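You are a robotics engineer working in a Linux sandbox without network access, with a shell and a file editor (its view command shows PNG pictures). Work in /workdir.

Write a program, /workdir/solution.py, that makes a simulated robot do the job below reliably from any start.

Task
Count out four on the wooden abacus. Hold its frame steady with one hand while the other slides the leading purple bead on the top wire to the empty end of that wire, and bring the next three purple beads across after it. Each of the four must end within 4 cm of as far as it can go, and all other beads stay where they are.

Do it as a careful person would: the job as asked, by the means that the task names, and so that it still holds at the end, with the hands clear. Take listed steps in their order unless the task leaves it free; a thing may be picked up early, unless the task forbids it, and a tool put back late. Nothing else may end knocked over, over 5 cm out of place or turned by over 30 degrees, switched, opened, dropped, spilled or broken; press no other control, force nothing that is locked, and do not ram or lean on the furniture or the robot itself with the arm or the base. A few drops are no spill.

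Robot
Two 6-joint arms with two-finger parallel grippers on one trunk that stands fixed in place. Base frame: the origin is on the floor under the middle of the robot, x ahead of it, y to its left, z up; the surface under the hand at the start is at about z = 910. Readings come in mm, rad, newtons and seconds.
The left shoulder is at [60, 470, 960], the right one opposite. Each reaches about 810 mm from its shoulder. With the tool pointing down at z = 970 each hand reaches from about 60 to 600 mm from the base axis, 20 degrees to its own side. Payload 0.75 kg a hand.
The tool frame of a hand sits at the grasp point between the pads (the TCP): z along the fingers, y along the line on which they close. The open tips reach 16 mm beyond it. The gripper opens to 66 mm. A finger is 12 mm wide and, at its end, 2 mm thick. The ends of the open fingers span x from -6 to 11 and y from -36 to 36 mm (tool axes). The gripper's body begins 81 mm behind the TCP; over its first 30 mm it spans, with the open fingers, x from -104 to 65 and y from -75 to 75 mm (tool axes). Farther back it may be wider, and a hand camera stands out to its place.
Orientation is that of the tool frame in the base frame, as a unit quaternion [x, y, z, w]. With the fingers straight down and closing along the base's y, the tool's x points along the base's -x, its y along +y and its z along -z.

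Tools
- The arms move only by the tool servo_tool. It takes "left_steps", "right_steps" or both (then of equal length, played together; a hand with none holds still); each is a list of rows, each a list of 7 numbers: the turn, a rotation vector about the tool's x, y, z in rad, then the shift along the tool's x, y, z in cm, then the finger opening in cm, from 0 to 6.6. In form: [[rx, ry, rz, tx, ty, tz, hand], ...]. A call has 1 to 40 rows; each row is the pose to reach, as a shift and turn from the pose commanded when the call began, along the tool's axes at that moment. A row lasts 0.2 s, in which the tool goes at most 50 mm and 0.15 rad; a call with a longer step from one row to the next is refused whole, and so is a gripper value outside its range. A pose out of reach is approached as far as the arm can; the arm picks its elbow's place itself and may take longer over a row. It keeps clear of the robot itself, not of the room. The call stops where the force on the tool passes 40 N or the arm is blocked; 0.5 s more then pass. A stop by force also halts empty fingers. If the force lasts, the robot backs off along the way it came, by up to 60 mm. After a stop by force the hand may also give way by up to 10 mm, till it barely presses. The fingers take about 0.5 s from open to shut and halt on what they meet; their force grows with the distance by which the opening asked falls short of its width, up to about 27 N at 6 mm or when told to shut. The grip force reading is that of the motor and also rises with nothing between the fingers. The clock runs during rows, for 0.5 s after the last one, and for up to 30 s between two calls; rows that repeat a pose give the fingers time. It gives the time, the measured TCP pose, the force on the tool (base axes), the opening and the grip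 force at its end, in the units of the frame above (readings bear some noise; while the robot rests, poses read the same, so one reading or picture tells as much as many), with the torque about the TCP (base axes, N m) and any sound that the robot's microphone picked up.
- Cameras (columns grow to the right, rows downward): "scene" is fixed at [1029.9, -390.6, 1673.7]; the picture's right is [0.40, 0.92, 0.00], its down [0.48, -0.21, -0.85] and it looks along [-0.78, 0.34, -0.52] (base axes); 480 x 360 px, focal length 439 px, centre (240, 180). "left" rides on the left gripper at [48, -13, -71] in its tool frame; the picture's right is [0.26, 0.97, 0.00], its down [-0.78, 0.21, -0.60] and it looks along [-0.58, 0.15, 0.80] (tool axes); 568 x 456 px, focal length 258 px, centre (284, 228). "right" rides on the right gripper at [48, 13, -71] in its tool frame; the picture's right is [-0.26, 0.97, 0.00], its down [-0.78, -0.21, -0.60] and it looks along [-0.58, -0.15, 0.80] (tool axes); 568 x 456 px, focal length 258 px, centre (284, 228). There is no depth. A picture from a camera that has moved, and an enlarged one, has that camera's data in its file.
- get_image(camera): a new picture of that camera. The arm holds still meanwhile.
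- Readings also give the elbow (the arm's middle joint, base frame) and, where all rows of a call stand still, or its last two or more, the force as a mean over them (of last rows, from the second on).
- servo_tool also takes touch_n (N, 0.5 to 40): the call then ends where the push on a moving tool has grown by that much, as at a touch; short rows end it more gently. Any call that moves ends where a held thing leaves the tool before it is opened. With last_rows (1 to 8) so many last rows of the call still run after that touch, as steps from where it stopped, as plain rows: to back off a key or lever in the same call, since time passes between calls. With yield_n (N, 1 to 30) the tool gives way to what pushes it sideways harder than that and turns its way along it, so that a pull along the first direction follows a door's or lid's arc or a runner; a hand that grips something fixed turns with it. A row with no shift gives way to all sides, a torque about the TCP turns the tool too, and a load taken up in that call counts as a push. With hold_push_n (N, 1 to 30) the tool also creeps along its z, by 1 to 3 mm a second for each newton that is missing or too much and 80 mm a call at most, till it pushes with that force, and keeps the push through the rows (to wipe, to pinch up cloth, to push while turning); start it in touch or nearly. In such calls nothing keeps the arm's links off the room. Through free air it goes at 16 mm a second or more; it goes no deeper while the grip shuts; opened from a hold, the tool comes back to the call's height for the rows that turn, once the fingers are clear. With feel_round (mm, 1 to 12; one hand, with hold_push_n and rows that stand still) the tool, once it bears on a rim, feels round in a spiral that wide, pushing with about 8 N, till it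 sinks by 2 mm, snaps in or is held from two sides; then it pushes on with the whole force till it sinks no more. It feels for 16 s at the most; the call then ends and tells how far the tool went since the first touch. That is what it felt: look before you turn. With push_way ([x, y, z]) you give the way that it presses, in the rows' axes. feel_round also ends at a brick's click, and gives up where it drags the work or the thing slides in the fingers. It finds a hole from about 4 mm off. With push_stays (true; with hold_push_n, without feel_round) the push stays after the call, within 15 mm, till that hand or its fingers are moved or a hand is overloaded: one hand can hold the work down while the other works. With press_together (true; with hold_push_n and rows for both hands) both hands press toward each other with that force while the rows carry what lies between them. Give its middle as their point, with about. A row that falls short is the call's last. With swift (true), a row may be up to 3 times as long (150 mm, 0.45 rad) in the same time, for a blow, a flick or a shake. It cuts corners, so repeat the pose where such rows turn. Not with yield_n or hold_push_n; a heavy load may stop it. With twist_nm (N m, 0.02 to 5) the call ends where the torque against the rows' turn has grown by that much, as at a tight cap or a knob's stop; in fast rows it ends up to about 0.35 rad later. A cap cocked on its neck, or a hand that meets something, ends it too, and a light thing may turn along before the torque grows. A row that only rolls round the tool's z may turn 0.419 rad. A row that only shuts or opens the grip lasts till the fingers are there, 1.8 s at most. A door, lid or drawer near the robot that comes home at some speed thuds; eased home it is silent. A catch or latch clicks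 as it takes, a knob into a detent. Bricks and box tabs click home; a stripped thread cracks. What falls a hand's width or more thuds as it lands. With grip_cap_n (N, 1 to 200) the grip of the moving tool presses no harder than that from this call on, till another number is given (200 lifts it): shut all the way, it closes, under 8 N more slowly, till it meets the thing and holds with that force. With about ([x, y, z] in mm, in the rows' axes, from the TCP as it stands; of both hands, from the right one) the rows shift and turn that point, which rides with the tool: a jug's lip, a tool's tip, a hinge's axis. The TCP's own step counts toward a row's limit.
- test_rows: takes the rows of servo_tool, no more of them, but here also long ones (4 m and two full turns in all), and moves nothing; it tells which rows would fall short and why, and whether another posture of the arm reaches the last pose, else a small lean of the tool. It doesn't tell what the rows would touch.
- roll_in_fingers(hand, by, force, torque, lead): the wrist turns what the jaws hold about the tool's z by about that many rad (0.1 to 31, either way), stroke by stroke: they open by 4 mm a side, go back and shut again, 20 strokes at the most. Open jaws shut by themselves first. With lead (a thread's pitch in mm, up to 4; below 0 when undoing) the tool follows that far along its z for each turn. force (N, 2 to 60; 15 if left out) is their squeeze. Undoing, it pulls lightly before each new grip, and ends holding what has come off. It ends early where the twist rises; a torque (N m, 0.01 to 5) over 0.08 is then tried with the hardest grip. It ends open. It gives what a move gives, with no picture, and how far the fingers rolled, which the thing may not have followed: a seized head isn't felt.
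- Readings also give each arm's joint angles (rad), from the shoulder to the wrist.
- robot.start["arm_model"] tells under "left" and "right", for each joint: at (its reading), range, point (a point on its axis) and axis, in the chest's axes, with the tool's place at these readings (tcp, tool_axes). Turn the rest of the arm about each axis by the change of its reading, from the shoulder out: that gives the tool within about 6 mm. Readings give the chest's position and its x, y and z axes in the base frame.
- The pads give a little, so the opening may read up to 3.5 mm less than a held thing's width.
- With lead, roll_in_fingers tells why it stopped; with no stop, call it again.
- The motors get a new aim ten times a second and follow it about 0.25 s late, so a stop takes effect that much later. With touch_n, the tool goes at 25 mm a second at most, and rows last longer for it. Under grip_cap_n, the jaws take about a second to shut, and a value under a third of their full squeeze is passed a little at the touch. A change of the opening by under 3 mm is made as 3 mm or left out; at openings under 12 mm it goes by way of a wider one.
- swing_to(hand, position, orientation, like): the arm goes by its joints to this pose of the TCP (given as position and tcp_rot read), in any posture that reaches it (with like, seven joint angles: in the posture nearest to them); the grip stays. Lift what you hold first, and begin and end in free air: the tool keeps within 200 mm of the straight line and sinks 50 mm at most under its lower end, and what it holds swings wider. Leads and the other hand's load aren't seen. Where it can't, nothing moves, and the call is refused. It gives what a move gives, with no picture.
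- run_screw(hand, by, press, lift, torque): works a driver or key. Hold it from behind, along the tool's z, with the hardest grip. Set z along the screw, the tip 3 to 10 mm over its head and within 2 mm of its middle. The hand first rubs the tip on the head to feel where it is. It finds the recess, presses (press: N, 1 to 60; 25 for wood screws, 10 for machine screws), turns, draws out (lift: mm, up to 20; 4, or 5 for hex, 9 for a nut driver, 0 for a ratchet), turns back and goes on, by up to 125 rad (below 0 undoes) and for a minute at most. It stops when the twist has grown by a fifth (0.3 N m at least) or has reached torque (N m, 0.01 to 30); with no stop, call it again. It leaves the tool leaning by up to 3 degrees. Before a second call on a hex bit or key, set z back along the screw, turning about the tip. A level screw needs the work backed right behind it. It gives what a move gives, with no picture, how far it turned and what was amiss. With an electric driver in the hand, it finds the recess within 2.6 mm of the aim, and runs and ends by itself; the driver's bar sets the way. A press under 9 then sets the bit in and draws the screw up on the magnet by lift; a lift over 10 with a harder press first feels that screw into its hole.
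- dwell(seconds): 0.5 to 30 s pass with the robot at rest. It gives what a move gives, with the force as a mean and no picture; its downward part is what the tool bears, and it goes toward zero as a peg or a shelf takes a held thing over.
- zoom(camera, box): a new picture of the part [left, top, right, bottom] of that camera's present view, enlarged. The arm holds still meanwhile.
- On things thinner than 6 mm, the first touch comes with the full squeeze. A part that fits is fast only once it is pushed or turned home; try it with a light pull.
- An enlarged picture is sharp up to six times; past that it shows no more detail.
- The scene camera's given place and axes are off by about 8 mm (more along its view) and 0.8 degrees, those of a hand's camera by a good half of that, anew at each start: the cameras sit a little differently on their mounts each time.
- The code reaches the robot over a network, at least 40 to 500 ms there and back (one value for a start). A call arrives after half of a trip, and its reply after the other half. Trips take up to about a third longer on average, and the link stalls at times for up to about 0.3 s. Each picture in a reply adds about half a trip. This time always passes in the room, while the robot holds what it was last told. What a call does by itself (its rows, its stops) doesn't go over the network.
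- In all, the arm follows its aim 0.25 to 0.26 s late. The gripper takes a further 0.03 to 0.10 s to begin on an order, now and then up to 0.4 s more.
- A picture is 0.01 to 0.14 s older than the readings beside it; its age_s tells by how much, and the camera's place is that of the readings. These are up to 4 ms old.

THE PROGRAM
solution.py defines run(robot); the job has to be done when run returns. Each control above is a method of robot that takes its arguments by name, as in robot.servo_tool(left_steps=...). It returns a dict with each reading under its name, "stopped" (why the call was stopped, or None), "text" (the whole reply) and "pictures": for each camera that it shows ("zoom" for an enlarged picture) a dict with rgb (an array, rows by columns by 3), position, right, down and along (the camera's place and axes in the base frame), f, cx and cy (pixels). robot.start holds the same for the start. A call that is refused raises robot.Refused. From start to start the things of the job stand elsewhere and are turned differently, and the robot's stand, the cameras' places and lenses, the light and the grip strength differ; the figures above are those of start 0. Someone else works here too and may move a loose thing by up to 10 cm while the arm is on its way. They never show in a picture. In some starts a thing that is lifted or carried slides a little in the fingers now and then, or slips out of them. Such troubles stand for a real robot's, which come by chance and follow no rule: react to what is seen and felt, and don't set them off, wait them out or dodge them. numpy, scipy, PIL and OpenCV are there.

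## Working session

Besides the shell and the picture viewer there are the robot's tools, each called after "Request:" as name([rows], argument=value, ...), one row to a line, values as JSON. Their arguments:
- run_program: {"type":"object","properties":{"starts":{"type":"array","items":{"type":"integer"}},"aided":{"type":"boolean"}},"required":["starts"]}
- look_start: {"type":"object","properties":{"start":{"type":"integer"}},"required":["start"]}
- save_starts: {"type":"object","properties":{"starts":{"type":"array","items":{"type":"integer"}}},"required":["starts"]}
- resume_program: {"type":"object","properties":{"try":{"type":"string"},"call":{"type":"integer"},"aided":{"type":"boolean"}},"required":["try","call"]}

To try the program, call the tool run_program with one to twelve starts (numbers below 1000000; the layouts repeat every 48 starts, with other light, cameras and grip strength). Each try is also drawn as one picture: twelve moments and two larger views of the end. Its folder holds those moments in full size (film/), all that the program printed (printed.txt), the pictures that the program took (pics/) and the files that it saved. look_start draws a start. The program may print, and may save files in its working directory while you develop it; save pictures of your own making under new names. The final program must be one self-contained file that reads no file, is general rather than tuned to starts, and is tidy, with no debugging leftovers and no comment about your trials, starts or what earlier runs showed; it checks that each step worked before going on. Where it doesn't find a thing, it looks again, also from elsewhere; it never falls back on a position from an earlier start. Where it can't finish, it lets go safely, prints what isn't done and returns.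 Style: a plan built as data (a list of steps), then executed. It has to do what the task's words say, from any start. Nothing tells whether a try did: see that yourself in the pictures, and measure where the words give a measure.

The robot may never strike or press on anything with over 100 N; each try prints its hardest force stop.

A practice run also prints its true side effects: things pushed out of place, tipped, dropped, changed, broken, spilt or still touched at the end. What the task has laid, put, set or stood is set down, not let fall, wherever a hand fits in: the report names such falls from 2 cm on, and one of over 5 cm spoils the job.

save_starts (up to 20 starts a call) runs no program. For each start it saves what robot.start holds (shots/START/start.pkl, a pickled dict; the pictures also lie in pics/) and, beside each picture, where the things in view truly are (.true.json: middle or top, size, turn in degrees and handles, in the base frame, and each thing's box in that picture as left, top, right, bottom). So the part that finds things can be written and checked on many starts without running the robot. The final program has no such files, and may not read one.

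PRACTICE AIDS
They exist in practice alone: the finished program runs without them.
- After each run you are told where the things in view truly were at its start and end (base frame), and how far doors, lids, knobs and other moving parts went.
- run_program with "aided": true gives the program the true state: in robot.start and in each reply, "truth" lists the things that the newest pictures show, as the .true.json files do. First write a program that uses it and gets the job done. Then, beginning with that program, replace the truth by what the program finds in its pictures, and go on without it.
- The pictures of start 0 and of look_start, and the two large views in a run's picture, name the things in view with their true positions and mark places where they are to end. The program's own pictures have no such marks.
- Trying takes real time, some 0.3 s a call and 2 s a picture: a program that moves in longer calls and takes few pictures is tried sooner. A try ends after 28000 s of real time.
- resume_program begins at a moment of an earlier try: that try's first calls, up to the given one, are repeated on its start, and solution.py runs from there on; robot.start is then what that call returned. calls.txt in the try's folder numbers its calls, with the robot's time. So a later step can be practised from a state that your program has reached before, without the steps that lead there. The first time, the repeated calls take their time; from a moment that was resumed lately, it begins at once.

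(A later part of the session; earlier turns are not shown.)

Request:
run_program(starts=[28,24,25,34,45,38,43,17,19,9], aided=true)

```text
start 28: the program ran to its end; ended at 218 s after 84 calls; force stops 0; side effects: none; picture: runs/010_start28/film.png
truly, at the start (base frame, mm): abacus middle [540.0, -59.0, 1035.0], turned 92.0 degrees; purple bead ten middle [539.0, -26.0, 1139.0], slid to 0.0 (shut 0.0, open 116.0); purple bead nine middle [540.0, -46.0, 1139.0], slid to 0.0 (shut 0.0, open 116.0); purple bead eight middle [540.0, -66.0, 1139.0], slid to 0.0 (shut 0.0, open 116.0); purple bead seven middle [541.0, -87.0, 1139.0], slid to 0.0 (shut 0.0, open 116.0); purple bead one middle [545.0, -210.0, 1139.0], slid to 0.0 (shut 0.0, open 116.0); blue bead one middle [545.0, -210.0, 1094.0], slid to 0.0 (shut 0.0, open 116.0); purple bead two middle [544.0, -189.0, 1139.0], slid to 0.0 (shut 0.0, open 116.0); green bead one middle [545.0, -210.0, 1049.0], slid to 0.0 (shut 0.0, open 116.0); blue bead two middle [544.0, -189.0, 1094.0], slid to 0.0 (shut 0.0, open 116.0); green bead two middle [544.0, -189.0, 1049.0], slid to 0.0 (shut 0.0, open 116.0); purple bead three middle [543.0, -169.0, 1139.0], slid to 0.0 (shut 0.0, open 116.0); yellow bead one middle [545.0, -210.0, 1004.0], slid to 0.0 (shut 0.0, open 116.0); blue bead three middle [543.0, -169.0, 1094.0], slid to 0.0 (shut 0.0, open 116.0); green bead three middle [543.0, -169.0, 1049.0], slid to 0.0 (shut 0.0, open 116.0); yellow bead two middle [544.0, -189.0, 1004.0], slid to 0.0 (shut 0.0, open 116.0)
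truly, at the end (base frame, mm): abacus middle [539.0, -59.0, 1035.0], turned 92.0 degrees; purple bead ten middle [535.0, 86.0, 1139.0], slid to 112.1 (shut 0.0, open 116.0); purple bead nine middle [536.0, 66.0, 1139.0], slid to 112.2 (shut 0.0, open 116.0); purple bead eight middle [536.0, 46.0, 1139.0], slid to 112.7 (shut 0.0, open 116.0); purple bead seven middle [537.0, 24.0, 1139.0], slid to 111.3 (shut 0.0, open 116.0); purple bead one middle [543.0, -210.0, 1139.0], slid to 0.0 (shut 0.0, open 116.0); blue bead one middle [543.0, -210.0, 1094.0], slid to 0.0 (shut 0.0, open 116.0); purple bead two middle [543.0, -190.0, 1139.0], slid to 0.0 (shut 0.0, open 116.0); blue bead two middle [543.0, -190.0, 1094.0], slid to 0.0 (shut 0.0, open 116.0); green bead one middle [543.0, -210.0, 1049.0], slid to 0.0 (shut 0.0, open 116.0); purple bead three middle [542.0, -169.0, 1139.0], slid to 0.0 (shut 0.0, open 116.0); green bead two middle [543.0, -190.0, 1049.0], slid to 0.0 (shut 0.0, open 116.0); blue bead three middle [542.0, -169.0, 1094.0], slid to 0.0 (shut 0.0, open 116.0); yellow bead one middle [543.0, -210.0, 1004.0], slid to 0.0 (shut 0.0, open 116.0); purple bead four middle [541.0, -149.0, 1139.0], slid to 0.0 (shut 0.0, open 116.0); green bead three middle [542.0, -169.0, 1049.0], slid to 0.0 (shut 0.0, open 116.0)
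truly, parts that move: purple bead ten slides from 0 (shut) to 116 (open) mm: 0 at the start, 0 to 112.1 on the way, 112.1 at the end; purple bead nine slides from 0 (shut) to 116 (open) mm: 0 at the start, 0 to 112.3 on the way, 112.2 at the end; purple bead eight slides from 0 (shut) to 116 (open) mm: 0 at the start, 0 to 112.7 on the way, 112.7 at the end; purple bead seven slides from 0 (shut) to 116 (open) mm: 0 at the start, 0 to 111.3 on the way, 111.3 at the end; purple bead one slides from 0 (shut) to 116 (open) mm: 0 at the start, 0 to 0 on the way, 0 at the end; blue bead one slides from 0 (shut) to 116 (open) mm: 0 at the start, 0 to 0 on the way, 0 at the end; purple bead two slides from 0 (shut) to 116 (open) mm: 0 at the start, 0 to 0 on the way, 0 at the end; green bead one slides from 0 (shut) to 116 (open) mm: 0 at the start, 0 to 0 on the way, 0 at the end

start 24: the program ran to its end; ended at 213 s after 88 calls; force stops 0; side effects: none; picture: runs/010_start24/film.png
truly, at the start (base frame, mm): abacus middle [503.0, -14.0, 1035.0], turned 109.0 degrees; purple bead ten middle [492.0, 18.0, 1139.0], slid to 0.0 (shut 0.0, open 116.0); purple bead nine middle [499.0, -2.0, 1139.0], slid to 0.0 (shut 0.0, open 116.0); purple bead eight middle [505.0, -21.0, 1139.0], slid to 0.0 (shut 0.0, open 116.0); purple bead seven middle [512.0, -40.0, 1139.0], slid to 0.0 (shut 0.0, open 116.0); purple bead one middle [553.0, -156.0, 1139.0], slid to 0.0 (shut 0.0, open 116.0); blue bead one middle [553.0, -156.0, 1094.0], slid to 0.0 (shut 0.0, open 116.0); purple bead two middle [546.0, -137.0, 1139.0], slid to 0.0 (shut 0.0, open 116.0); green bead one middle [553.0, -156.0, 1049.0], slid to 0.0 (shut 0.0, open 116.0); blue bead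 two middle [546.0, -137.0, 1094.0], slid to 0.0 (shut 0.0, open 116.0); purple bead three middle [540.0, -118.0, 1139.0], slid to 0.0 (shut 0.0, open 116.0); green bead two middle [546.0, -137.0, 1049.0], slid to 0.0 (shut 0.0, open 116.0); blue bead three middle [540.0, -118.0, 1094.0], slid to 0.0 (shut 0.0, open 116.0); yellow bead one middle [553.0, -156.0, 1004.0], slid to 0.0 (shut 0.0, open 116.0); purple bead four middle [533.0, -98.0, 1139.0], slid to 0.0 (shut 0.0, open 116.0); green bead three middle [540.0, -118.0, 1049.0], slid to 0.0 (shut 0.0, open 116.0)
truly, at the end (base frame, mm): abacus middle [504.0, -12.0, 1035.0], turned 109.0 degrees; purple bead ten middle [455.0, 128.0, 1139.0], slid to 115.1 (shut 0.0, open 116.0); purple bead nine middle [461.0, 109.0, 1139.0], slid to 115.6 (shut 0.0, open 116.0); purple bead eight middle [468.0, 90.0, 1139.0], slid to 115.5 (shut 0.0, open 116.0); purple bead seven middle [475.0, 71.0, 1139.0], slid to 115.6 (shut 0.0, open 116.0); blue bead ten middle [493.0, 19.0, 1094.0], slid to 0.0 (shut 0.0, open 116.0); blue bead nine middle [499.0, 0.0, 1094.0], slid to 0.0 (shut 0.0, open 116.0); blue bead eight middle [506.0, -19.0, 1094.0], slid to 0.0 (shut 0.0, open 116.0); blue bead seven middle [513.0, -39.0, 1094.0], slid to 0.0 (shut 0.0, open 116.0); purple bead six middle [519.0, -58.0, 1139.0], slid to 0.0 (shut 0.0, open 116.0); green bead ten middle [493.0, 19.0, 1049.0], slid to 0.0 (shut 0.0, open 116.0); green bead nine middle [499.0, 0.0, 1049.0], slid to 0.0 (shut 0.0, open 116.0); blue bead six middle [519.0, -58.0, 1094.0], slid to 0.0 (shut 0.0, open 116.0); green bead eight middle [506.0, -19.0, 1049.0], slid to 0.0 (shut 0.0, open 116.0); purple bead five middle [526.0, -77.0, 1139.0],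 slid to 0.0 (shut 0.0, open 116.0); green bead seven middle [513.0, -39.0, 1049.0], slid to 0.0 (shut 0.0, open 116.0)
truly, parts that move: purple bead ten slides from 0 (shut) to 116 (open) mm: 0 at the start, 0 to 115.1 on the way, 115.1 at the end; purple bead nine slides from 0 (shut) to 116 (open) mm: 0 at the start, 0 to 115.6 on the way, 115.6 at the end; purple bead eight slides from 0 (shut) to 116 (open) mm: 0 at the start, 0 to 115.6 on the way, 115.5 at the end; purple bead seven slides from 0 (shut) to 116 (open) mm: 0 at the start, 0 to 115.7 on the way, 115.6 at the end; purple bead one slides from 0 (shut) to 116 (open) mm: 0 at the start, 0 to 0 on the way, 0 at the end; blue bead one slides from 0 (shut) to 116 (open) mm: 0 at the start, 0 to 0 on the way, 0 at the end; purple bead two slides from 0 (shut) to 116 (open) mm: 0 at the start, 0 to 0 on the way, 0 at the end; green bead one slides from 0 (shut) to 116 (open) mm: 0 at the start, 0 to 0 on the way, 0 at the end

start 25: the program ran to its end; ended at 229 s after 86 calls; force stops 0; side effects: none; picture: runs/010_start25/film.png
truly, at the start (base frame, mm): abacus middle [512.0, 34.0, 1035.0], turned -111.0 degrees; purple bead ten middle [500.0, 3.0, 1139.0], slid to 0.0 (shut 0.0, open 116.0); purple bead nine middle [507.0, 22.0, 1139.0], slid to 0.0 (shut 0.0, open 116.0); purple bead eight middle [515.0, 41.0, 1139.0], slid to 0.0 (shut 0.0, open 116.0); purple bead seven middle [522.0, 60.0, 1139.0], slid to 0.0 (shut 0.0, open 116.0); purple bead one middle [566.0, 175.0, 1139.0], slid to 0.0 (shut 0.0, open 116.0); blue bead one middle [566.0, 175.0, 1094.0], slid to 0.0 (shut 0.0, open 116.0); purple bead two middle [559.0, 156.0, 1139.0], slid to 0.0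 (shut 0.0, open 116.0); green bead one middle [566.0, 175.0, 1049.0], slid to 0.0 (shut 0.0, open 116.0); blue bead two middle [559.0, 156.0, 1094.0], slid to 0.0 (shut 0.0, open 116.0); purple bead three middle [552.0, 137.0, 1139.0], slid to 0.0 (shut 0.0, open 116.0); green bead two middle [559.0, 156.0, 1049.0], slid to 0.0 (shut 0.0, open 116.0); blue bead three middle [552.0, 137.0, 1094.0], slid to 0.0 (shut 0.0, open 116.0); yellow bead one middle [566.0, 175.0, 1004.0], slid to 0.0 (shut 0.0, open 116.0); purple bead four middle [544.0, 117.0, 1139.0], slid to 0.0 (shut 0.0, open 116.0); green bead three middle [552.0, 137.0, 1049.0], slid to 0.0 (shut 0.0, open 116.0)
truly, at the end (base frame, mm): abacus middle [512.0, 33.0, 1035.0], turned -111.0 degrees; purple bead ten middle [460.0, -104.0, 1139.0], slid to 114.1 (shut 0.0, open 116.0); purple bead nine middle [467.0, -85.0, 1139.0], slid to 113.9 (shut 0.0, open 116.0); purple bead eight middle [475.0, -65.0, 1139.0], slid to 112.4 (shut 0.0, open 116.0); purple bead seven middle [482.0, -45.0, 1139.0], slid to 112.4 (shut 0.0, open 116.0); blue bead ten middle [500.0, 2.0, 1094.0], slid to 0.0 (shut 0.0, open 116.0); blue bead nine middle [508.0, 21.0, 1094.0], slid to 0.0 (shut 0.0, open 116.0); blue bead eight middle [515.0, 40.0, 1094.0], slid to 0.0 (shut 0.0, open 116.0); green bead ten middle [500.0, 2.0, 1049.0], slid to 0.0 (shut 0.0, open 116.0); blue bead seven middle [522.0, 60.0, 1094.0], slid to 0.0 (shut 0.0, open 116.0); purple bead six middle [530.0, 79.0, 1139.0], slid to 0.0 (shut 0.0, open 116.0); green bead nine middle [508.0, 21.0, 1049.0], slid to 0.0 (shut 0.0, open 116.0); green bead eight middle [515.0, 40.0, 1049.0], slid to 0.0 (shut 0.0, open 116.0); blue bead six middle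 [530.0, 79.0, 1094.0], slid to 0.0 (shut 0.0, open 116.0); purple bead five middle [537.0, 98.0, 1139.0], slid to 0.0 (shut 0.0, open 116.0); green bead seven middle [522.0, 60.0, 1049.0], slid to 0.0 (shut 0.0, open 116.0)
truly, parts that move: purple bead ten slides from 0 (shut) to 116 (open) mm: 0 at the start, 0 to 114.1 on the way, 114.1 at the end; purple bead nine slides from 0 (shut) to 116 (open) mm: 0 at the start, 0 to 114.3 on the way, 113.9 at the end; purple bead eight slides from 0 (shut) to 116 (open) mm: 0 at the start, 0 to 112.4 on the way, 112.4 at the end; purple bead seven slides from 0 (shut) to 116 (open) mm: 0 at the start, 0 to 112.5 on the way, 112.4 at the end; purple bead one slides from 0 (shut) to 116 (open) mm: 0 at the start, 0 to 0 on the way, 0 at the end; blue bead one slides from 0 (shut) to 116 (open) mm: 0 at the start, 0 to 0 on the way, 0 at the end; purple bead two slides from 0 (shut) to 116 (open) mm: 0 at the start, 0 to 0 on the way, 0 at the end; green bead one slides from 0 (shut) to 116 (open) mm: 0 at the start, 0 to 0 on the way, 0 at the end

start 34: the program ran to its end; ended at 213 s after 87 calls; force stops 0; side effects: none; picture: runs/010_start34/film.png
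truly, at the start (base frame, mm): abacus middle [510.0, 38.0, 1035.0], turned -96.0 degrees; purple bead ten middle [507.0, 5.0, 1139.0], slid to 0.0 (shut 0.0, open 116.0); purple bead nine middle [509.0, 25.0, 1139.0], slid to 0.0 (shut 0.0, open 116.0); purple bead eight middle [511.0, 45.0, 1139.0], slid to 0.0 (shut 0.0, open 116.0); purple bead seven middle [513.0, 66.0, 1139.0], slid to 0.0 (shut 0.0, open 116.0); purple bead one middle [525.0, 188.0, 1139.0], slid to 0.0 (shut 0.0, open 116.0); blue bead one middle [525.0, 188.0, 1094.0], slid to 0.0 (shut 0.0, open 116.0); purple bead two middle [523.0, 168.0, 1139.0], slid to 0.0 (shut 0.0, open 116.0); green bead one middle [525.0, 188.0, 1049.0], slid to 0.0 (shut 0.0, open 116.0); blue bead two middle [523.0, 168.0, 1094.0], slid to 0.0 (shut 0.0, open 116.0); green bead two middle [523.0, 168.0, 1049.0], slid to 0.0 (shut 0.0, open 116.0); purple bead three middle [521.0, 147.0, 1139.0], slid to 0.0 (shut 0.0, open 116.0); yellow bead one middle [525.0, 188.0, 1004.0], slid to 0.0 (shut 0.0, open 116.0); blue bead three middle [521.0, 147.0, 1094.0], slid to 0.0 (shut 0.0, open 116.0); yellow bead two middle [523.0, 168.0, 1004.0], slid to 0.0 (shut 0.0, open 116.0); green bead three middle [521.0, 147.0, 1049.0], slid to 0.0 (shut 0.0, open 116.0)
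truly, at the end (base frame, mm): abacus middle [506.0, 37.0, 1035.0], turned -96.0 degrees; purple bead ten middle [491.0, -108.0, 1139.0], slid to 112.7 (shut 0.0, open 116.0); purple bead nine middle [493.0, -88.0, 1139.0], slid to 113.2 (shut 0.0, open 116.0); purple bead eight middle [495.0, -68.0, 1139.0], slid to 113.6 (shut 0.0, open 116.0); purple bead seven middle [497.0, -48.0, 1139.0], slid to 113.6 (shut 0.0, open 116.0); purple bead one middle [522.0, 187.0, 1139.0], slid to 0.0 (shut 0.0, open 116.0); blue bead one middle [522.0, 187.0, 1094.0], slid to 0.0 (shut 0.0, open 116.0); purple bead two middle [520.0, 167.0, 1139.0], slid to 0.0 (shut 0.0, open 116.0); blue bead two middle [520.0, 167.0, 1094.0], slid to 0.0 (shut 0.0, open 116.0); green bead one middle [522.0, 187.0, 1049.0], slid to 0.0 (shut 0.0, open 116.0); purple bead three middle [518.0, 147.0, 1139.0], slid to 0.0 (shut 0.0, open 116.0); blue bead three middle [518.0, 147.0, 1094.0], slid to 0.0 (shut 0.0, open 116.0); green bead two middle [520.0, 167.0, 1049.0], slid to 0.0 (shut 0.0, open 116.0); purple bead four middle [516.0, 126.0, 1139.0], slid to 0.0 (shut 0.0, open 116.0); yellow bead one middle [522.0, 187.0, 1004.0], slid to 0.0 (shut 0.0, open 116.0); green bead three middle [518.0, 147.0, 1049.0], slid to 0.0 (shut 0.0, open 116.0)
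truly, parts that move: purple bead ten slides from 0 (shut) to 116 (open) mm: 0 at the start, 0 to 112.7 on the way, 112.7 at the end; purple bead nine slides from 0 (shut) to 116 (open) mm: 0 at the start, 0 to 113.2 on the way, 113.2 at the end; purple bead eight slides from 0 (shut) to 116 (open) mm: 0 at the start, 0 to 113.6 on the way, 113.6 at the end; purple bead seven slides from 0 (shut) to 116 (open) mm: 0 at the start, 0 to 113.6 on the way, 113.6 at the end; purple bead one slides from 0 (shut) to 116 (open) mm: 0 at the start, 0 to 0 on the way, 0 at the end; blue bead one slides from 0 (shut) to 116 (open) mm: 0 at the start, 0 to 0 on the way, 0 at the end; purple bead two slides from 0 (shut) to 116 (open) mm: 0 at the start, 0 to 0 on the way, 0 at the end; green bead one slides from 0 (shut) to 116 (open) mm: 0 at the start, 0 to 0 on the way, 0 at the end

start 45: the program ran to its end; ended at 230 s after 86 calls; force stops 0; side effects: none; picture: runs/010_start45/film.png
truly, at the start (base frame, mm): abacus middle [504.0, 5.0, 1035.0], turned -103.0 degrees; purple bead ten middle [497.0, -28.0, 1139.0], slid to 0.0 (shut 0.0, open 116.0); purple bead nine middle [501.0, -8.0, 1139.0], slid to 0.0 (shut 0.0, open 116.0); purple bead eight middle [506.0, 12.0, 1139.0], slid to 0.0 (shut 0.0, open 116.0); purple bead seven middle [510.0, 32.0, 1139.0], slid to 0.0 (shut 0.0, open 116.0); purple bead one middle [537.0, 152.0, 1139.0], slid to 0.0 (shut 0.0, open 116.0); blue bead one middle [537.0, 152.0, 1094.0], slid to 0.0 (shut 0.0, open 116.0); purple bead two middle [533.0, 132.0, 1139.0], slid to 0.0 (shut 0.0, open 116.0); green bead one middle [537.0, 152.0, 1049.0], slid to 0.0 (shut 0.0, open 116.0); blue bead two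 middle [533.0, 132.0, 1094.0], slid to 0.0 (shut 0.0, open 116.0); green bead two middle [533.0, 132.0, 1049.0], slid to 0.0 (shut 0.0, open 116.0); purple bead three middle [528.0, 112.0, 1139.0], slid to 0.0 (shut 0.0, open 116.0); yellow bead one middle [537.0, 152.0, 1004.0], slid to 0.0 (shut 0.0, open 116.0); blue bead three middle [528.0, 112.0, 1094.0], slid to 0.0 (shut 0.0, open 116.0); yellow bead two middle [533.0, 132.0, 1004.0], slid to 0.0 (shut 0.0, open 116.0); green bead three middle [528.0, 112.0, 1049.0], slid to 0.0 (shut 0.0, open 116.0)
truly, at the end (base frame, mm): abacus middle [506.0, 5.0, 1035.0], turned -103.0 degrees; purple bead ten middle [474.0, -137.0, 1139.0], slid to 111.9 (shut 0.0, open 116.0); purple bead nine middle [479.0, -116.0, 1139.0], slid to 110.6 (shut 0.0, open 116.0); purple bead eight middle [483.0, -96.0, 1139.0], slid to 110.5 (shut 0.0, open 116.0); purple bead seven middle [488.0, -76.0, 1139.0], slid to 110.9 (shut 0.0, open 116.0); blue bead one middle [539.0, 152.0, 1094.0], slid to 0.0 (shut 0.0, open 116.0); green bead one middle [539.0, 152.0, 1049.0], slid to 0.0 (shut 0.0, open 116.0); purple bead one middle [539.0, 152.0, 1139.0], slid to 0.0 (shut 0.0, open 116.0); yellow bead one middle [539.0, 152.0, 1004.0], slid to 0.0 (shut 0.0, open 116.0); blue bead two middle [535.0, 132.0, 1094.0], slid to 0.0 (shut 0.0, open 116.0); green bead two middle [535.0, 132.0, 1049.0], slid to 0.0 (shut 0.0, open 116.0); purple bead two middle [535.0, 132.0, 1139.0], slid to 0.0 (shut 0.0, open 116.0); coffee cup middle [668.0, 244.0, 945.0], turned 130.0 degrees; yellow bead two middle [535.0, 132.0, 1004.0], slid to 0.0 (shut 0.0, open 116.0); blue bead three middle [530.0, 112.0, 1094.0], slid to 0.0 (shut 0.0, open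 116.0); red bead one middle [539.0, 152.0, 959.0], slid to 0.0 (shut 0.0, open 116.0)
truly, parts that move: purple bead ten slides from 0 (shut) to 116 (open) mm: 0 at the start, 0 to 111.9 on the way, 111.9 at the end; purple bead nine slides from 0 (shut) to 116 (open) mm: 0 at the start, 0 to 110.6 on the way, 110.6 at the end; purple bead eight slides from 0 (shut) to 116 (open) mm: 0 at the start, 0 to 110.5 on the way, 110.5 at the end; purple bead seven slides from 0 (shut) to 116 (open) mm: 0 at the start, 0 to 110.9 on the way, 110.9 at the end; purple bead one slides from 0 (shut) to 116 (open) mm: 0 at the start, 0 to 0 on the way, 0 at the end; blue bead one slides from 0 (shut) to 116 (open) mm: 0 at the start, 0 to 0 on the way, 0 at the end; purple bead two slides from 0 (shut) to 116 (open) mm: 0 at the start, 0 to 0 on the way, 0 at the end; green bead one slides from 0 (shut) to 116 (open) mm: 0 at the start, 0 to 0 on the way, 0 at the end

start 38: the program ran to its end; ended at 244 s after 91 calls; force stops 0; side effects: none; picture: runs/010_start38/film.png
truly, at the start (base frame, mm): abacus middle [498.0, 67.0, 1035.0], turned -89.0 degrees; purple bead ten middle [499.0, 34.0, 1139.0], slid to 0.0 (shut 0.0, open 116.0); purple bead nine middle [498.0, 54.0, 1139.0], slid to 0.0 (shut 0.0, open 116.0); purple bead eight middle [498.0, 74.0, 1139.0], slid to 0.0 (shut 0.0, open 116.0); purple bead seven middle [498.0, 95.0, 1139.0], slid to 0.0 (shut 0.0, open 116.0); purple bead one middle [496.0, 218.0, 1139.0], slid to 0.0 (shut 0.0, open 116.0); blue bead one middle [496.0, 218.0, 1094.0], slid to 0.0 (shut 0.0, open 116.0); purple bead two middle [496.0, 197.0, 1139.0], slid to 0.0 (shut 0.0, open 116.0); green bead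 one middle [496.0, 218.0, 1049.0], slid to 0.0 (shut 0.0, open 116.0); blue bead two middle [496.0, 197.0, 1094.0], slid to 0.0 (shut 0.0, open 116.0); green bead two middle [496.0, 197.0, 1049.0], slid to 0.0 (shut 0.0, open 116.0); purple bead three middle [496.0, 177.0, 1139.0], slid to 0.0 (shut 0.0, open 116.0); yellow bead one middle [496.0, 218.0, 1004.0], slid to 0.0 (shut 0.0, open 116.0); blue bead three middle [496.0, 177.0, 1094.0], slid to 0.0 (shut 0.0, open 116.0); green bead three middle [496.0, 177.0, 1049.0], slid to 0.0 (shut 0.0, open 116.0); yellow bead two middle [496.0, 197.0, 1004.0], slid to 0.0 (shut 0.0, open 116.0)
truly, at the end (base frame, mm): abacus middle [498.0, 67.0, 1035.0], turned -89.0 degrees; purple bead ten middle [501.0, -79.0, 1139.0], slid to 111.8 (shut 0.0, open 116.0); purple bead nine middle [501.0, -58.0, 1139.0], slid to 111.6 (shut 0.0, open 116.0); purple bead eight middle [500.0, -38.0, 1139.0], slid to 112.1 (shut 0.0, open 116.0); purple bead seven middle [500.0, -17.0, 1139.0], slid to 111.8 (shut 0.0, open 116.0); blue bead ten middle [499.0, 33.0, 1094.0], slid to 0.0 (shut 0.0, open 116.0); blue bead nine middle [499.0, 54.0, 1094.0], slid to 0.0 (shut 0.0, open 116.0); blue bead eight middle [498.0, 74.0, 1094.0], slid to 0.0 (shut 0.0, open 116.0); purple bead six middle [498.0, 115.0, 1139.0], slid to 0.0 (shut 0.0, open 116.0); blue bead seven middle [498.0, 95.0, 1094.0], slid to 0.0 (shut 0.0, open 116.0); purple bead five middle [497.0, 136.0, 1139.0], slid to 0.0 (shut 0.0, open 116.0); blue bead six middle [498.0, 115.0, 1094.0], slid to 0.0 (shut 0.0, open 116.0); green bead ten middle [499.0, 33.0, 1049.0], slid to 0.0 (shut 0.0, open 116.0); green bead nine middle [499.0, 54.0, 1049.0], slid to 0.0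 (shut 0.0, open 116.0); green bead eight middle [498.0, 74.0, 1049.0], slid to 0.0 (shut 0.0, open 116.0); blue bead five middle [497.0, 136.0, 1094.0], slid to 0.0 (shut 0.0, open 116.0)
truly, parts that move: purple bead ten slides from 0 (shut) to 116 (open) mm: 0 at the start, 0 to 111.8 on the way, 111.8 at the end; purple bead nine slides from 0 (shut) to 116 (open) mm: 0 at the start, 0 to 111.6 on the way, 111.6 at the end; purple bead eight slides from 0 (shut) to 116 (open) mm: 0 at the start, 0 to 112.1 on the way, 112.1 at the end; purple bead seven slides from 0 (shut) to 116 (open) mm: 0 at the start, 0 to 111.8 on the way, 111.8 at the end; purple bead one slides from 0 (shut) to 116 (open) mm: 0 at the start, 0 to 0 on the way, 0 at the end; blue bead one slides from 0 (shut) to 116 (open) mm: 0 at the start, 0 to 0 on the way, 0 at the end; purple bead two slides from 0 (shut) to 116 (open) mm: 0 at the start, 0 to 0 on the way, 0 at the end; green bead one slides from 0 (shut) to 116 (open) mm: 0 at the start, 0 to 0 on the way, 0 at the end

start 43: the program ran to its end; ended at 205 s after 89 calls; force stops 0; side effects: none; picture: runs/010_start43/film.png
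truly, at the start (base frame, mm): abacus middle [520.0, 103.0, 1035.0], turned -180.0 degrees; purple bead ten middle [487.0, 103.0, 1139.0], slid to 0.0 (shut 0.0, open 116.0); purple bead nine middle [507.0, 103.0, 1139.0], slid to 0.0 (shut 0.0, open 116.0); purple bead eight middle [528.0, 103.0, 1139.0], slid to 0.0 (shut 0.0, open 116.0); purple bead seven middle [548.0, 103.0, 1139.0], slid to 0.0 (shut 0.0, open 116.0); blue bead ten middle [487.0, 103.0, 1094.0], slid to 0.0 (shut 0.0, open 116.0); green bead ten middle [487.0, 103.0, 1049.0], slid to 0.0 (shut 0.0, open 116.0); blue bead nine middle [507.0, 103.0, 1094.0], slid to 0.0 (shut 0.0, open 116.0); juice glass middle [650.0, 620.0, 953.0], turned 90.0 degrees; green bead nine middle [507.0, 103.0, 1049.0], slid to 0.0 (shut 0.0, open 116.0); blue bead eight middle [527.0, 103.0, 1094.0], slid to 0.0 (shut 0.0, open 116.0); lettuce leaf middle [670.0, 462.0, 920.0], its own corners [[707.0, 418.0, 915.0], [725.0, 473.0, 921.0], [632.0, 504.0, 916.0], [615.0, 457.0, 915.0]], 97% lying open; salad plate middle [670.0, 430.0, 922.0], turned 90.0 degrees; yellow bead ten middle [487.0, 103.0, 1004.0], slid to 0.0 (shut 0.0, open 116.0); lettuce leaf middle [669.0, 399.0, 923.0], its own corners [[721.0, 388.0, 925.0], [715.0, 428.0, 917.0], [617.0, 410.0, 915.0], [624.0, 372.0, 914.0]], 77% lying open; cutlery drawer middle [525.0, 520.0, 780.0], slid to 0.0 (shut 0.0, open 435.0)
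truly, at the end (base frame, mm): abacus middle [520.0, 103.0, 1035.0], turned -180.0 degrees; purple bead ten middle [374.0, 102.0, 1139.0], slid to 112.3 (shut 0.0, open 116.0); purple bead nine middle [396.0, 102.0, 1139.0], slid to 111.2 (shut 0.0, open 116.0); purple bead eight middle [416.0, 102.0, 1139.0], slid to 111.7 (shut 0.0, open 116.0); purple bead seven middle [436.0, 102.0, 1139.0], slid to 112.0 (shut 0.0, open 116.0); blue bead ten middle [487.0, 103.0, 1094.0], slid to 0.0 (shut 0.0, open 116.0); green bead ten middle [487.0, 103.0, 1049.0], slid to 0.0 (shut 0.0, open 116.0); blue bead nine middle [507.0, 103.0, 1094.0], slid to 0.0 (shut 0.0, open 116.0); green bead nine middle [507.0, 103.0, 1049.0], slid to 0.0 (shut 0.0, open 116.0); yellow bead ten middle [487.0, 103.0, 1004.0], slid to 0.0 (shut 0.0, open 116.0); blue bead eight middle [528.0, 103.0, 1094.0], slid to 0.0 (shut 0.0, open 116.0); green bead eight middle [528.0, 103.0, 1049.0], slid to 0.0 (shut 0.0, open 116.0); yellow bead nine middle [507.0, 103.0, 1004.0], slid to 0.0 (shut 0.0, open 116.0); blue bead seven middle [548.0, 103.0, 1094.0], slid to 0.0 (shut 0.0, open 116.0); green bead seven middle [548.0, 103.0, 1049.0], slid to 0.0 (shut 0.0, open 116.0); red bead ten middle [487.0, 103.0, 959.0], slid to 0.0 (shut 0.0, open 116.0)
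truly, parts that move: purple bead ten slides from 0 (shut) to 116 (open) mm: 0 at the start, 0 to 112.3 on the way, 112.3 at the end; purple bead nine slides from 0 (shut) to 116 (open) mm: 0 at the start, 0 to 111.2 on the way, 111.2 at the end; purple bead eight slides from 0 (shut) to 116 (open) mm: 0 at the start, 0 to 111.7 on the way, 111.7 at the end; purple bead seven slides from 0 (shut) to 116 (open) mm: 0 at the start, 0 to 112 on the way, 112 at the end; blue bead ten slides from 0 (shut) to 116 (open) mm: 0 at the start, 0 to 0 on the way, 0 at the end; green bead ten slides from 0 (shut) to 116 (open) mm: 0 at the start, 0 to 0 on the way, 0 at the end; blue bead nine slides from 0 (shut) to 116 (open) mm: 0 at the start, 0 to 0 on the way, 0 at the end; green bead nine slides from 0 (shut) to 116 (open) mm: 0 at the start, 0 to 0 on the way, 0 at the end

start 17: the program ran to its end; ended at 225 s after 92 calls; force stops 0; side effects: none; picture: runs/010_start17/film.png
truly, at the start (base frame, mm): abacus middle [502.0, -10.0, 1035.0], turned 88.0 degrees; purple bead ten middle [503.0, 23.0, 1139.0], slid to 0.0 (shut 0.0, open 116.0); purple bead nine middle [502.0, 3.0, 1139.0], slid to 0.0 (shut 0.0, open 116.0); purple bead eight middle [502.0, -17.0, 1139.0], slid to 0.0 (shut 0.0, open 116.0); purple bead seven middle [501.0, -38.0, 1139.0], slid to 0.0 (shut 0.0, open 116.0); purple bead one middle [497.0, -161.0, 1139.0], slid to 0.0 (shut 0.0, open 116.0); blue bead one middle [497.0, -161.0, 1094.0], slid to 0.0 (shut 0.0, open 116.0); green bead one middle [497.0, -161.0, 1049.0], slid to 0.0 (shut 0.0, open 116.0); purple bead two middle [497.0, -140.0, 1139.0], slid to 0.0 (shut 0.0, open 116.0); blue bead two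 middle [497.0, -140.0, 1094.0], slid to 0.0 (shut 0.0, open 116.0); yellow bead one middle [497.0, -161.0, 1004.0], slid to 0.0 (shut 0.0, open 116.0); green bead two middle [497.0, -140.0, 1049.0], slid to 0.0 (shut 0.0, open 116.0); purple bead three middle [498.0, -120.0, 1139.0], slid to 0.0 (shut 0.0, open 116.0); blue bead three middle [498.0, -120.0, 1094.0], slid to 0.0 (shut 0.0, open 116.0); yellow bead two middle [497.0, -140.0, 1004.0], slid to 0.0 (shut 0.0, open 116.0); green bead three middle [498.0, -120.0, 1049.0], slid to 0.0 (shut 0.0, open 116.0)
truly, at the end (base frame, mm): abacus middle [501.0, -10.0, 1035.0], turned 88.0 degrees; purple bead ten middle [506.0, 136.0, 1139.0], slid to 112.9 (shut 0.0, open 116.0); purple bead nine middle [505.0, 116.0, 1139.0], slid to 113.4 (shut 0.0, open 116.0); purple bead eight middle [505.0, 96.0, 1139.0], slid to 113.9 (shut 0.0, open 116.0); purple bead seven middle [504.0, 76.0, 1139.0], slid to 113.7 (shut 0.0, open 116.0); purple bead one middle [496.0, -161.0, 1139.0], slid to 0.0 (shut 0.0, open 116.0); blue bead one middle [496.0, -161.0, 1094.0], slid to 0.0 (shut 0.0, open 116.0); purple bead two middle [496.0, -140.0, 1139.0], slid to 0.0 (shut 0.0, open 116.0); blue bead two middle [496.0, -140.0, 1094.0], slid to 0.0 (shut 0.0, open 116.0); green bead one middle [496.0, -161.0, 1049.0], slid to 0.0 (shut 0.0, open 116.0); purple bead three middle [497.0, -120.0, 1139.0], slid to 0.0 (shut 0.0, open 116.0); blue bead three middle [497.0, -120.0, 1094.0], slid to 0.0 (shut 0.0, open 116.0); green bead two middle [496.0, -140.0, 1049.0], slid to 0.0 (shut 0.0, open 116.0); purple bead four middle [498.0, -99.0, 1139.0], slid to 0.0 (shut 0.0, open 116.0); blue bead ten middle [502.0, 24.0, 1094.0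], slid to 0.0 (shut 0.0, open 116.0); yellow bead one middle [496.0, -161.0, 1004.0], slid to 0.0 (shut 0.0, open 116.0)
truly, parts that move: purple bead ten slides from 0 (shut) to 116 (open) mm: 0 at the start, 0 to 112.9 on the way, 112.9 at the end; purple bead nine slides from 0 (shut) to 116 (open) mm: 0 at the start, 0 to 113.4 on the way, 113.4 at the end; purple bead eight slides from 0 (shut) to 116 (open) mm: 0 at the start, 0 to 113.9 on the way, 113.9 at the end; purple bead seven slides from 0 (shut) to 116 (open) mm: 0 at the start, 0 to 113.7 on the way, 113.7 at the end; purple bead one slides from 0 (shut) to 116 (open) mm: 0 at the start, 0 to 0 on the way, 0 at the end; blue bead one slides from 0 (shut) to 116 (open) mm: 0 at the start, 0 to 0 on the way, 0 at the end; green bead one slides from 0 (shut) to 116 (open) mm: 0 at the start, 0 to 0 on the way, 0 at the end; purple bead two slides from 0 (shut) to 116 (open) mm: 0 at the start, 0 to 0 on the way, 0 at the end

start 19: the program ran to its end; ended at 201 s after 86 calls; force stops 0; side effects: none; picture: runs/010_start19/film.png
truly, at the start (base frame, mm): abacus middle [440.0, 13.0, 1035.0], turned -85.0 degrees; purple bead ten middle [443.0, -20.0, 1139.0], slid to 0.0 (shut 0.0, open 116.0); purple bead nine middle [441.0, 0.0, 1139.0], slid to 0.0 (shut 0.0, open 116.0); purple bead eight middle [439.0, 20.0, 1139.0], slid to 0.0 (shut 0.0, open 116.0); purple bead seven middle [438.0, 41.0, 1139.0], slid to 0.0 (shut 0.0, open 116.0); purple bead one middle [427.0, 163.0, 1139.0], slid to 0.0 (shut 0.0, open 116.0); blue bead one middle [427.0, 163.0, 1094.0], slid to 0.0 (shut 0.0, open 116.0); green bead one middle [427.0, 163.0, 1049.0], slid to 0.0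 (shut 0.0, open 116.0); purple bead two middle [429.0, 143.0, 1139.0], slid to 0.0 (shut 0.0, open 116.0); blue bead two middle [429.0, 143.0, 1094.0], slid to 0.0 (shut 0.0, open 116.0); yellow bead one middle [427.0, 163.0, 1004.0], slid to 0.0 (shut 0.0, open 116.0); green bead two middle [429.0, 143.0, 1049.0], slid to 0.0 (shut 0.0, open 116.0); purple bead three middle [430.0, 123.0, 1139.0], slid to 0.0 (shut 0.0, open 116.0); blue bead three middle [430.0, 123.0, 1094.0], slid to 0.0 (shut 0.0, open 116.0); yellow bead two middle [429.0, 143.0, 1004.0], slid to 0.0 (shut 0.0, open 116.0); green bead three middle [430.0, 123.0, 1049.0], slid to 0.0 (shut 0.0, open 116.0)
truly, at the end (base frame, mm): abacus middle [441.0, 13.0, 1035.0], turned -85.0 degrees; purple bead ten middle [454.0, -130.0, 1139.0], slid to 110.2 (shut 0.0, open 116.0); purple bead nine middle [452.0, -107.0, 1139.0], slid to 107.7 (shut 0.0, open 116.0); purple bead eight middle [450.0, -87.0, 1139.0], slid to 108.2 (shut 0.0, open 116.0); purple bead seven middle [448.0, -67.0, 1139.0], slid to 108.7 (shut 0.0, open 116.0); purple bead one middle [428.0, 164.0, 1139.0], slid to 0.0 (shut 0.0, open 116.0); blue bead one middle [428.0, 164.0, 1094.0], slid to 0.0 (shut 0.0, open 116.0); purple bead two middle [430.0, 143.0, 1139.0], slid to 0.0 (shut 0.0, open 116.0); blue bead two middle [430.0, 143.0, 1094.0], slid to 0.0 (shut 0.0, open 116.0); green bead one middle [428.0, 164.0, 1049.0], slid to 0.0 (shut 0.0, open 116.0); purple bead three middle [432.0, 123.0, 1139.0], slid to 0.0 (shut 0.0, open 116.0); blue bead ten middle [444.0, -20.0, 1094.0], slid to 0.0 (shut 0.0, open 116.0); blue bead three middle [432.0, 123.0, 1094.0], slid to 0.0 (shut 0.0, open 116.0); green bead two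 middle [430.0, 143.0, 1049.0], slid to 0.0 (shut 0.0, open 116.0); blue bead nine middle [442.0, 0.0, 1094.0], slid to 0.0 (shut 0.0, open 116.0); purple bead four middle [434.0, 102.0, 1139.0], slid to 0.0 (shut 0.0, open 116.0)
truly, parts that move: purple bead ten slides from 0 (shut) to 116 (open) mm: 0 at the start, 0 to 110.2 on the way, 110.2 at the end; purple bead nine slides from 0 (shut) to 116 (open) mm: 0 at the start, 0 to 107.7 on the way, 107.7 at the end; purple bead eight slides from 0 (shut) to 116 (open) mm: 0 at the start, 0 to 108.2 on the way, 108.2 at the end; purple bead seven slides from 0 (shut) to 116 (open) mm: 0 at the start, 0 to 108.7 on the way, 108.7 at the end; purple bead one slides from 0 (shut) to 116 (open) mm: 0 at the start, 0 to 0 on the way, 0 at the end; blue bead one slides from 0 (shut) to 116 (open) mm: 0 at the start, 0 to 0 on the way, 0 at the end; green bead one slides from 0 (shut) to 116 (open) mm: 0 at the start, 0 to 0 on the way, 0 at the end; purple bead two slides from 0 (shut) to 116 (open) mm: 0 at the start, 0 to 0 on the way, 0 at the end

start 9: the program ran to its end; ended at 216 s after 88 calls; force stops 0; side effects: none; picture: runs/010_start9/film.png
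truly, at the start (base frame, mm): abacus middle [487.0, 117.0, 1035.0], turned -80.0 degrees; purple bead ten middle [493.0, 84.0, 1139.0], slid to 0.0 (shut 0.0, open 116.0); purple bead nine middle [489.0, 104.0, 1139.0], slid to 0.0 (shut 0.0, open 116.0); purple bead eight middle [486.0, 124.0, 1139.0], slid to 0.0 (shut 0.0, open 116.0); purple bead seven middle [482.0, 145.0, 1139.0], slid to 0.0 (shut 0.0, open 116.0); purple bead one middle [462.0, 266.0, 1139.0], slid to 0.0 (shut 0.0, open 116.0); blue bead one middle [462.0, 266.0, 1094.0], slid to 0.0 (shut 0.0, open 116.0); purple bead two middle [465.0, 246.0, 1139.0], slid to 0.0 (shut 0.0, open 116.0); green bead one middle [462.0, 266.0, 1049.0], slid to 0.0 (shut 0.0, open 116.0); blue bead two middle [465.0, 246.0, 1094.0], slid to 0.0 (shut 0.0, open 116.0); purple bead three middle [469.0, 225.0, 1139.0], slid to 0.0 (shut 0.0, open 116.0); green bead two middle [465.0, 246.0, 1049.0], slid to 0.0 (shut 0.0, open 116.0); yellow bead one middle [462.0, 266.0, 1004.0], slid to 0.0 (shut 0.0, open 116.0); blue bead three middle [469.0, 225.0, 1094.0], slid to 0.0 (shut 0.0, open 116.0); green bead three middle [469.0, 225.0, 1049.0], slid to 0.0 (shut 0.0, open 116.0); purple bead four middle [472.0, 205.0, 1139.0], slid to 0.0 (shut 0.0, open 116.0)
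truly, at the end (base frame, mm): abacus middle [487.0, 117.0, 1035.0], turned -81.0 degrees; purple bead ten middle [511.0, -26.0, 1139.0], slid to 111.3 (shut 0.0, open 116.0); purple bead nine middle [508.0, -6.0, 1139.0], slid to 111.8 (shut 0.0, open 116.0); purple bead eight middle [504.0, 15.0, 1139.0], slid to 110.5 (shut 0.0, open 116.0); purple bead seven middle [500.0, 42.0, 1139.0], slid to 104.2 (shut 0.0, open 116.0); purple bead six middle [479.0, 165.0, 1139.0], slid to 0.0 (shut 0.0, open 116.0); blue bead nine middle [489.0, 104.0, 1094.0], slid to 0.0 (shut 0.0, open 116.0); blue bead ten middle [493.0, 84.0, 1094.0], slid to 0.0 (shut 0.0, open 116.0); blue bead eight middle [486.0, 124.0, 1094.0], slid to 0.0 (shut 0.0, open 116.0); purple bead five middle [476.0, 185.0, 1139.0], slid to 0.0 (shut 0.0, open 116.0); blue bead seven middle [482.0, 145.0, 1094.0], slid to 0.0 (shut 0.0, open 116.0); blue bead six middle [479.0, 165.0, 1094.0], slid to 0.0 (shut 0.0, open 116.0); purple bead four middle [472.0, 205.0, 1139.0], slid to 0.0 (shut 0.0, open 116.0); blue bead five middle [476.0, 185.0, 1094.0], slid to 0.0 (shut 0.0, open 116.0); green bead nine middle [489.0, 104.0, 1049.0], slid to 0.0 (shut 0.0, open 116.0); green bead ten middle [493.0, 84.0, 1049.0], slid to 0.0 (shut 0.0, open 116.0)
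truly, parts that move: purple bead ten slides from 0 (shut) to 116 (open) mm: 0 at the start, 0 to 111.3 on the way, 111.3 at the end; purple bead nine slides from 0 (shut) to 116 (open) mm: 0 at the start, 0 to 111.8 on the way, 111.8 at the end; purple bead eight slides from 0 (shut) to 116 (open) mm: 0 at the start, 0 to 110.5 on the way, 110.5 at the end; purple bead seven slides from 0 (shut) to 116 (open) mm: 0 at the start, 0 to 104.2 on the way, 104.2 at the end; purple bead one slides from 0 (shut) to 116 (open) mm: 0 at the start, 0 to 0 on the way, 0 at the end; blue bead one slides from 0 (shut) to 116 (open) mm: 0 at the start, 0 to 0 on the way, 0 at the end; purple bead two slides from 0 (shut) to 116 (open) mm: 0 at the start, 0 to 0 on the way, 0 at the end; green bead one slides from 0 (shut) to 116 (open) mm: 0 at the start, 0 to 0 on the way, 0 at the end
```

```bash
cd /workdir/dev; cat > summ.py <<'EOF'
import sys,glob,pickle,numpy as np
np.set_printoptions(precision=1,suppress=True,linewidth=220)
for d in sorted(sum((glob.glob(f'/workdir/runs/{a}_start*') for a in sys.argv[1:]),[])):
    log,notes=pickle.load(open(d+'/log.pkl','rb'))
    N=lambda k:[a for _,a,_ in notes if a[0]==k]
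    ab=[];other=0;now={}
    for _,_,r in log:
        for t in r.get('truth',[]):
            if t['name']=='abacus': ab.append(t['centre']+[t['yaw']])
            elif 'bead' in t['name']:
                if t['name'] in ['purple bead '+w for w in('ten','nine','eight','seven')]: now[t['name']]=t['now']
                else: other=max(other,abs(t['now']))
    ab=np.array(ab) if ab else np.zeros((1,4))
    L=N('look'); p=N('plan')[-1]
    print(d.split('/')[-1][:16].ljust(14),'m%.2f'%p[1],p[2][0],p[3][[0,2]],p[4][[1,2]],'%+d'%np.sign(p[5]),p[6],p[7],
      '| sc %.2f'%min(a[1] for a in N('scene')),'sh %.2f'%min(a[3] for a in L),'jump1',np.array([np.linalg.norm(a[5]) for a in L if a[2]]),'jump %.1f'%max(np.linalg.norm(a[5]) for a in L if not a[2]),
      'go %d max %.1f'%(len(N('go')),max(a[2] for a in N('go'))),'room %.0f'%min(a[2] for a in N('travel')),'op',np.array([a[1] for a in N('held')]+[min(a[1] for a in N('gripped')+N('slid'))]),'ab',np.ptp(ab,axis=0),'oth',other, open(d+'/printed.txt').read()[:300].strip())
EOF
python summ.py 009 010; python - <<'EOF'
import pickle
log,_=pickle.load(open('/workdir/runs/010_start9/log.pkl','rb'))
print(log[-1][2]['truth'][:2]); print([t for t in log[0][2]['truth'] if t['name']=='abacus'])
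EOF
tail -32 ../runs/010_start9/trace.txt | cut -c1-150
```

```text
[{'name': 'abacus', 'centre': [487.0, 117.0, 1035.0], 'size': [356.0, 100.0, 250.0], 'yaw': -81.0, 'tilt': 0, 'foot_top_z': [910.0, 1160.0]}, {'name': 'purple bead ten', 'centre': [511.0, -26.0, 1139.0], 'handles': [[511.0, -26.0, 1139.0]], 'moves': 'slides', 'axis': [0.16, -0.99, 0.0], 'now': 111.3, 'shut_open': [0.0, 116.0]}]
[{'name': 'abacus', 'centre': [487.0, 117.0, 1035.0], 'size': [356.0, 100.0, 250.0], 'yaw': -80.0, 'tilt': 0, 'foot_top_z': [910.0, 1160.0]}]
57 go left 1.81 [-0.3  0.7 -1.6] [  0.8 -32.  -11.8   2.7  -8.4   9.6   3.8   2.9   7.1  -5.6  -2.1 -22.9]
58 go left 0.28 [0.2 0.2 0. ] [  0.8 -32.  -10.4   2.7  -9.3   9.6   3.5   2.7   7.1  -1.8  -2.1 -23.5]
59 gripped 24.30
60 go left 2.47 [ 1.  -1.7 -1.5] [  1.2 -32.   -1.3   4.4  -9.3   9.6   3.5  -5.9   7.1  -1.8  -3.9 -25. ]
60 slid 24.20
62 go left 6.87 [ 1.8 -1.3 -6.5] [  0.9 -45.1  -1.3   4.4  -9.3   9.7   3.5  -5.9   8.   -8.8  -6.5 -25. ]
63 go left 1.74 [-0.3  1.2  1.2] [  0.3 -40.2  -1.3   4.4  -9.3  13.2   3.5  -5.9   3.1 -11.7  -5.6 -25. ]
64 go left 1.52 [ 0.  -1.5  0.1] [  0.3 -41.8  -1.3  -5.3  -3.8  13.2   3.5  -5.9   2.1 -11.7  -5.6 -10.6]
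66 look left False 0.79 694 [-0.6  0.2 -1.1] [1.6 1.4 0.6] T[487.0, 117.0, 1035.0] -81.0
66 top [  0.    0.    0.    0.    0.    0.    0.  108.5 113.4 113.5]
66 STEP slide the fourth purple bead across
67 go left 7.01 [-2.4  1.1  6.5] [  0.3 -28.9  -1.3  -5.3  -7.3   6.5   7.   -5.9   4.5  -4.9  -5.6 -10.6]
68 go left 4.16 [-0.   1.7  3.8] [  0.3 -28.9  -1.3  -5.3 -10.1   5.4   6.   -0.1   6.   -7.3  -5.6 -10.6]
70 look left False 0.92 3725 [ 0.8 -0.3  0.6] [0.9 0.5 0.4] T[487.0, 117.0, 1035.0] -81.0
70 top [  0.    0.    0.    0.    0.    0.    6.  108.5 113.4 113.5]
71 go left 4.23 [-1.   1.4 -3.9] [  0.3 -28.9 -12.8  -5.3  -7.4   1.    4.9   2.7   6.   -7.5  -5.6 -10.6]
72 go left 0.98 [ 0.1 -0.1  1. ] [  0.3 -28.9  -9.7  -5.3  -7.4  -3.2   4.9   3.2   6.   -7.5  -5.  -10.6]
73 go left 2.45 [-0.3 -0.4 -2.4] [  0.3 -28.9 -13.3  -5.3  -5.5   0.8   5.1   1.7   6.   -8.4  -5.  -10.6]
74 go left 1.46 [ 0.1 -0.9  1.1] [  0.3 -28.9  -9.1  -5.3  -5.5   0.8   5.1   1.7   6.   -8.4  -5.   -7. ]
75 gripped 24.10
76 go left 0.65 [ 0.5 -0.  -0.4] [ -0.8 -28.9  -3.6   7.6  -5.5   0.8   5.1  -0.2   6.   -8.4  -6.1 -18.4]
76 slid 24.00
78 go left 6.65 [ 1.8 -1.6 -6.2] [ -2.1 -40.6  -3.6   7.6  -5.5  10.4   5.1  -0.2   4.9 -16.5  -3.7 -18.4]
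79 go left 1.95 [-0.1  0.6  1.9] [ -3.  -36.5  -3.6   7.6  -5.5  18.4   5.1  -0.2   2.  -21.9  -0.3 -18.4]
80 go left 1.77 [-0.9 -1.3 -0.7] [ -0.6 -38.7  -3.6   7.6  -5.5  18.4   5.1  -0.2   7.1 -21.9  -2.4 -22.3]
82 look left False 0.82 850 [ 0.8  0.8 -0.6] [1.  0.6 0.5] T[487.0, 117.0, 1035.0] -81.0
82 top [  0.    0.    0.    0.    0.    0.  106.  108.5 113.4 113.5]
82 STEP let go
84 go left 1.12 [-0.4  1.  -0.3] [ -1.2 -35.1  -3.6   7.6  -5.5  20.3   5.1  -0.2   2.4 -20.6  -1.3 -22.3]
85 go left 2.08 [-1.  -0.6  1.7] [  1.8 -34.6  -3.6   9.4  -5.5   9.9   5.1  -0.2   6.7 -20.6  -3.9 -22.3]
87 go right 2.32 [ 1.9 -0.6 -1.2] [ -2.5 -43.2  -2.1   4.1  -1.4 -12.6   2.8   0.4  13.4  17.3   2.6  -1.4]
88 go right 1.44 [-0.5  0.1  1.3] [ -2.7 -36.4  -2.1   1.9  -1.4  -5.4   2.8   0.4   5.2  17.3   7.6  -1.4]Traceback (most recent call last):
  File "/workdir/dev/summ.py", line 16, in <module>
    '| sc %.2f'%min(a[1] for a in N('scene')),'sh %.2f'%min(a[3] for a in L),'jump1',np.array([np.linalg.norm(a[5]) for a in L if a[2]]),'jump %.1f'%max(np.linalg.norm(a[5]) for a in L if not a[2]),
    ~~~~~~~~~~~^~~~~~~~~~~~~~~~~~~~~~~~~~~~~~
TypeError: not all arguments converted during string formatting
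```

```bash
cd /workdir/dev; sed -i "s/ab.append(t\['centre'\]+\[t\['yaw'\]\])/ab.append(t['centre']+[t['yaw']%360,t['tilt']])/" summ.py; python summ.py 010
```

```text
010_start17    m1.06 r [-165.3  204.8] [ 0.  -0.3] +1 [ 85. -15.] 1 | sc 0.73 sh 0.68 jump1 [32.9 26.8] jump 4.1 go 53 max 6.8 room 119 op [19.9 25. ] ab [1. 0. 0. 0. 0.] oth 0 
010_start19    m1.34 l [-165.3  204.8] [ 0.  -0.3] +1 [85. -5.] -1 | sc 0.78 sh 0.84 jump1 [35.5 17.4] jump 4.2 go 47 max 8.9 room 126 op [19.9 24.6] ab [1. 0. 0. 0. 0.] oth 0 
010_start24    m0.57 l [165.3 204.8] [ 0.  -0.3] -1 [85. 10.] -1 | sc 0.77 sh 0.85 jump1 [21.7 26.1] jump 5.1 go 49 max 10.5 room 125 op [19.8 24.8] ab [1. 2. 0. 0. 0.] oth 0 
010_start25    m0.69 r [165.7 114. ] [ 0.  -0.5] -1 [85.  5.] 1 | sc 0.85 sh 0.80 jump1 [21.8 18.3] jump 4.3 go 47 max 10.5 room 126 op [19.9 25.1] ab [0. 1. 0. 0. 0.] oth 0 
010_start28    m0.58 r [-165.1  205.6] [ 0.  -0.2] -1 [ 85. -25.] 1 | sc 0.83 sh 0.85 jump1 [36.7 30.8] jump 3.4 go 45 max 6.6 room 83 op [19.9 25.1] ab [1. 0. 0. 0. 0.] oth 0 
010_start34    m1.09 l [-165.3  204.8] [ 0.  -0.3] +1 [ 85. -30.] -1 | sc 0.80 sh 0.73 jump1 [24.4 33.5] jump 8.6 go 48 max 10.4 room 98 op [19.8 25.3] ab [4. 2. 0. 0. 0.] oth 0.1 
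010_start38    m1.00 r [165.3 204.8] [ 0.  -0.3] +1 [85. 20.] 1 | sc 0.89 sh 0.83 jump1 [19.8 33.1] jump 3.1 go 52 max 9.6 room 107 op [19.8 24.7] ab [1. 0. 0. 0. 0.] oth 0 
010_start43    m1.38 r [170.  159.8] [-0.9 -0.3] -1 [ 55. -20.] -1 | sc 0.88 sh 0.83 jump1 [12.7 17.1] jump 4.8 go 50 max 6.5 room 129 op [16.1 24.8] ab [0. 0. 0. 1. 0.] oth 0 
010_start45    m0.96 l [-165.   161.5] [0. 0.] -1 [ 85. -25.] -1 | sc 0.80 sh 0.63 jump1 [35.1 32.2 13.5] jump 4.9 go 45 max 5.1 room 44 op [20. 25.] ab [2. 0. 0. 0. 0.] oth 0 
010_start9     m1.04 r [165.1 160.6] [ 0.  -0.2] -1 [75. 25.] 1 | sc 0.83 sh 0.79 jump1 [17.4 10.9] jump 2.4 go 49 max 8.8 room 88 op [19.9 24. ] ab [0. 0. 0. 1. 0.] oth 0 
```

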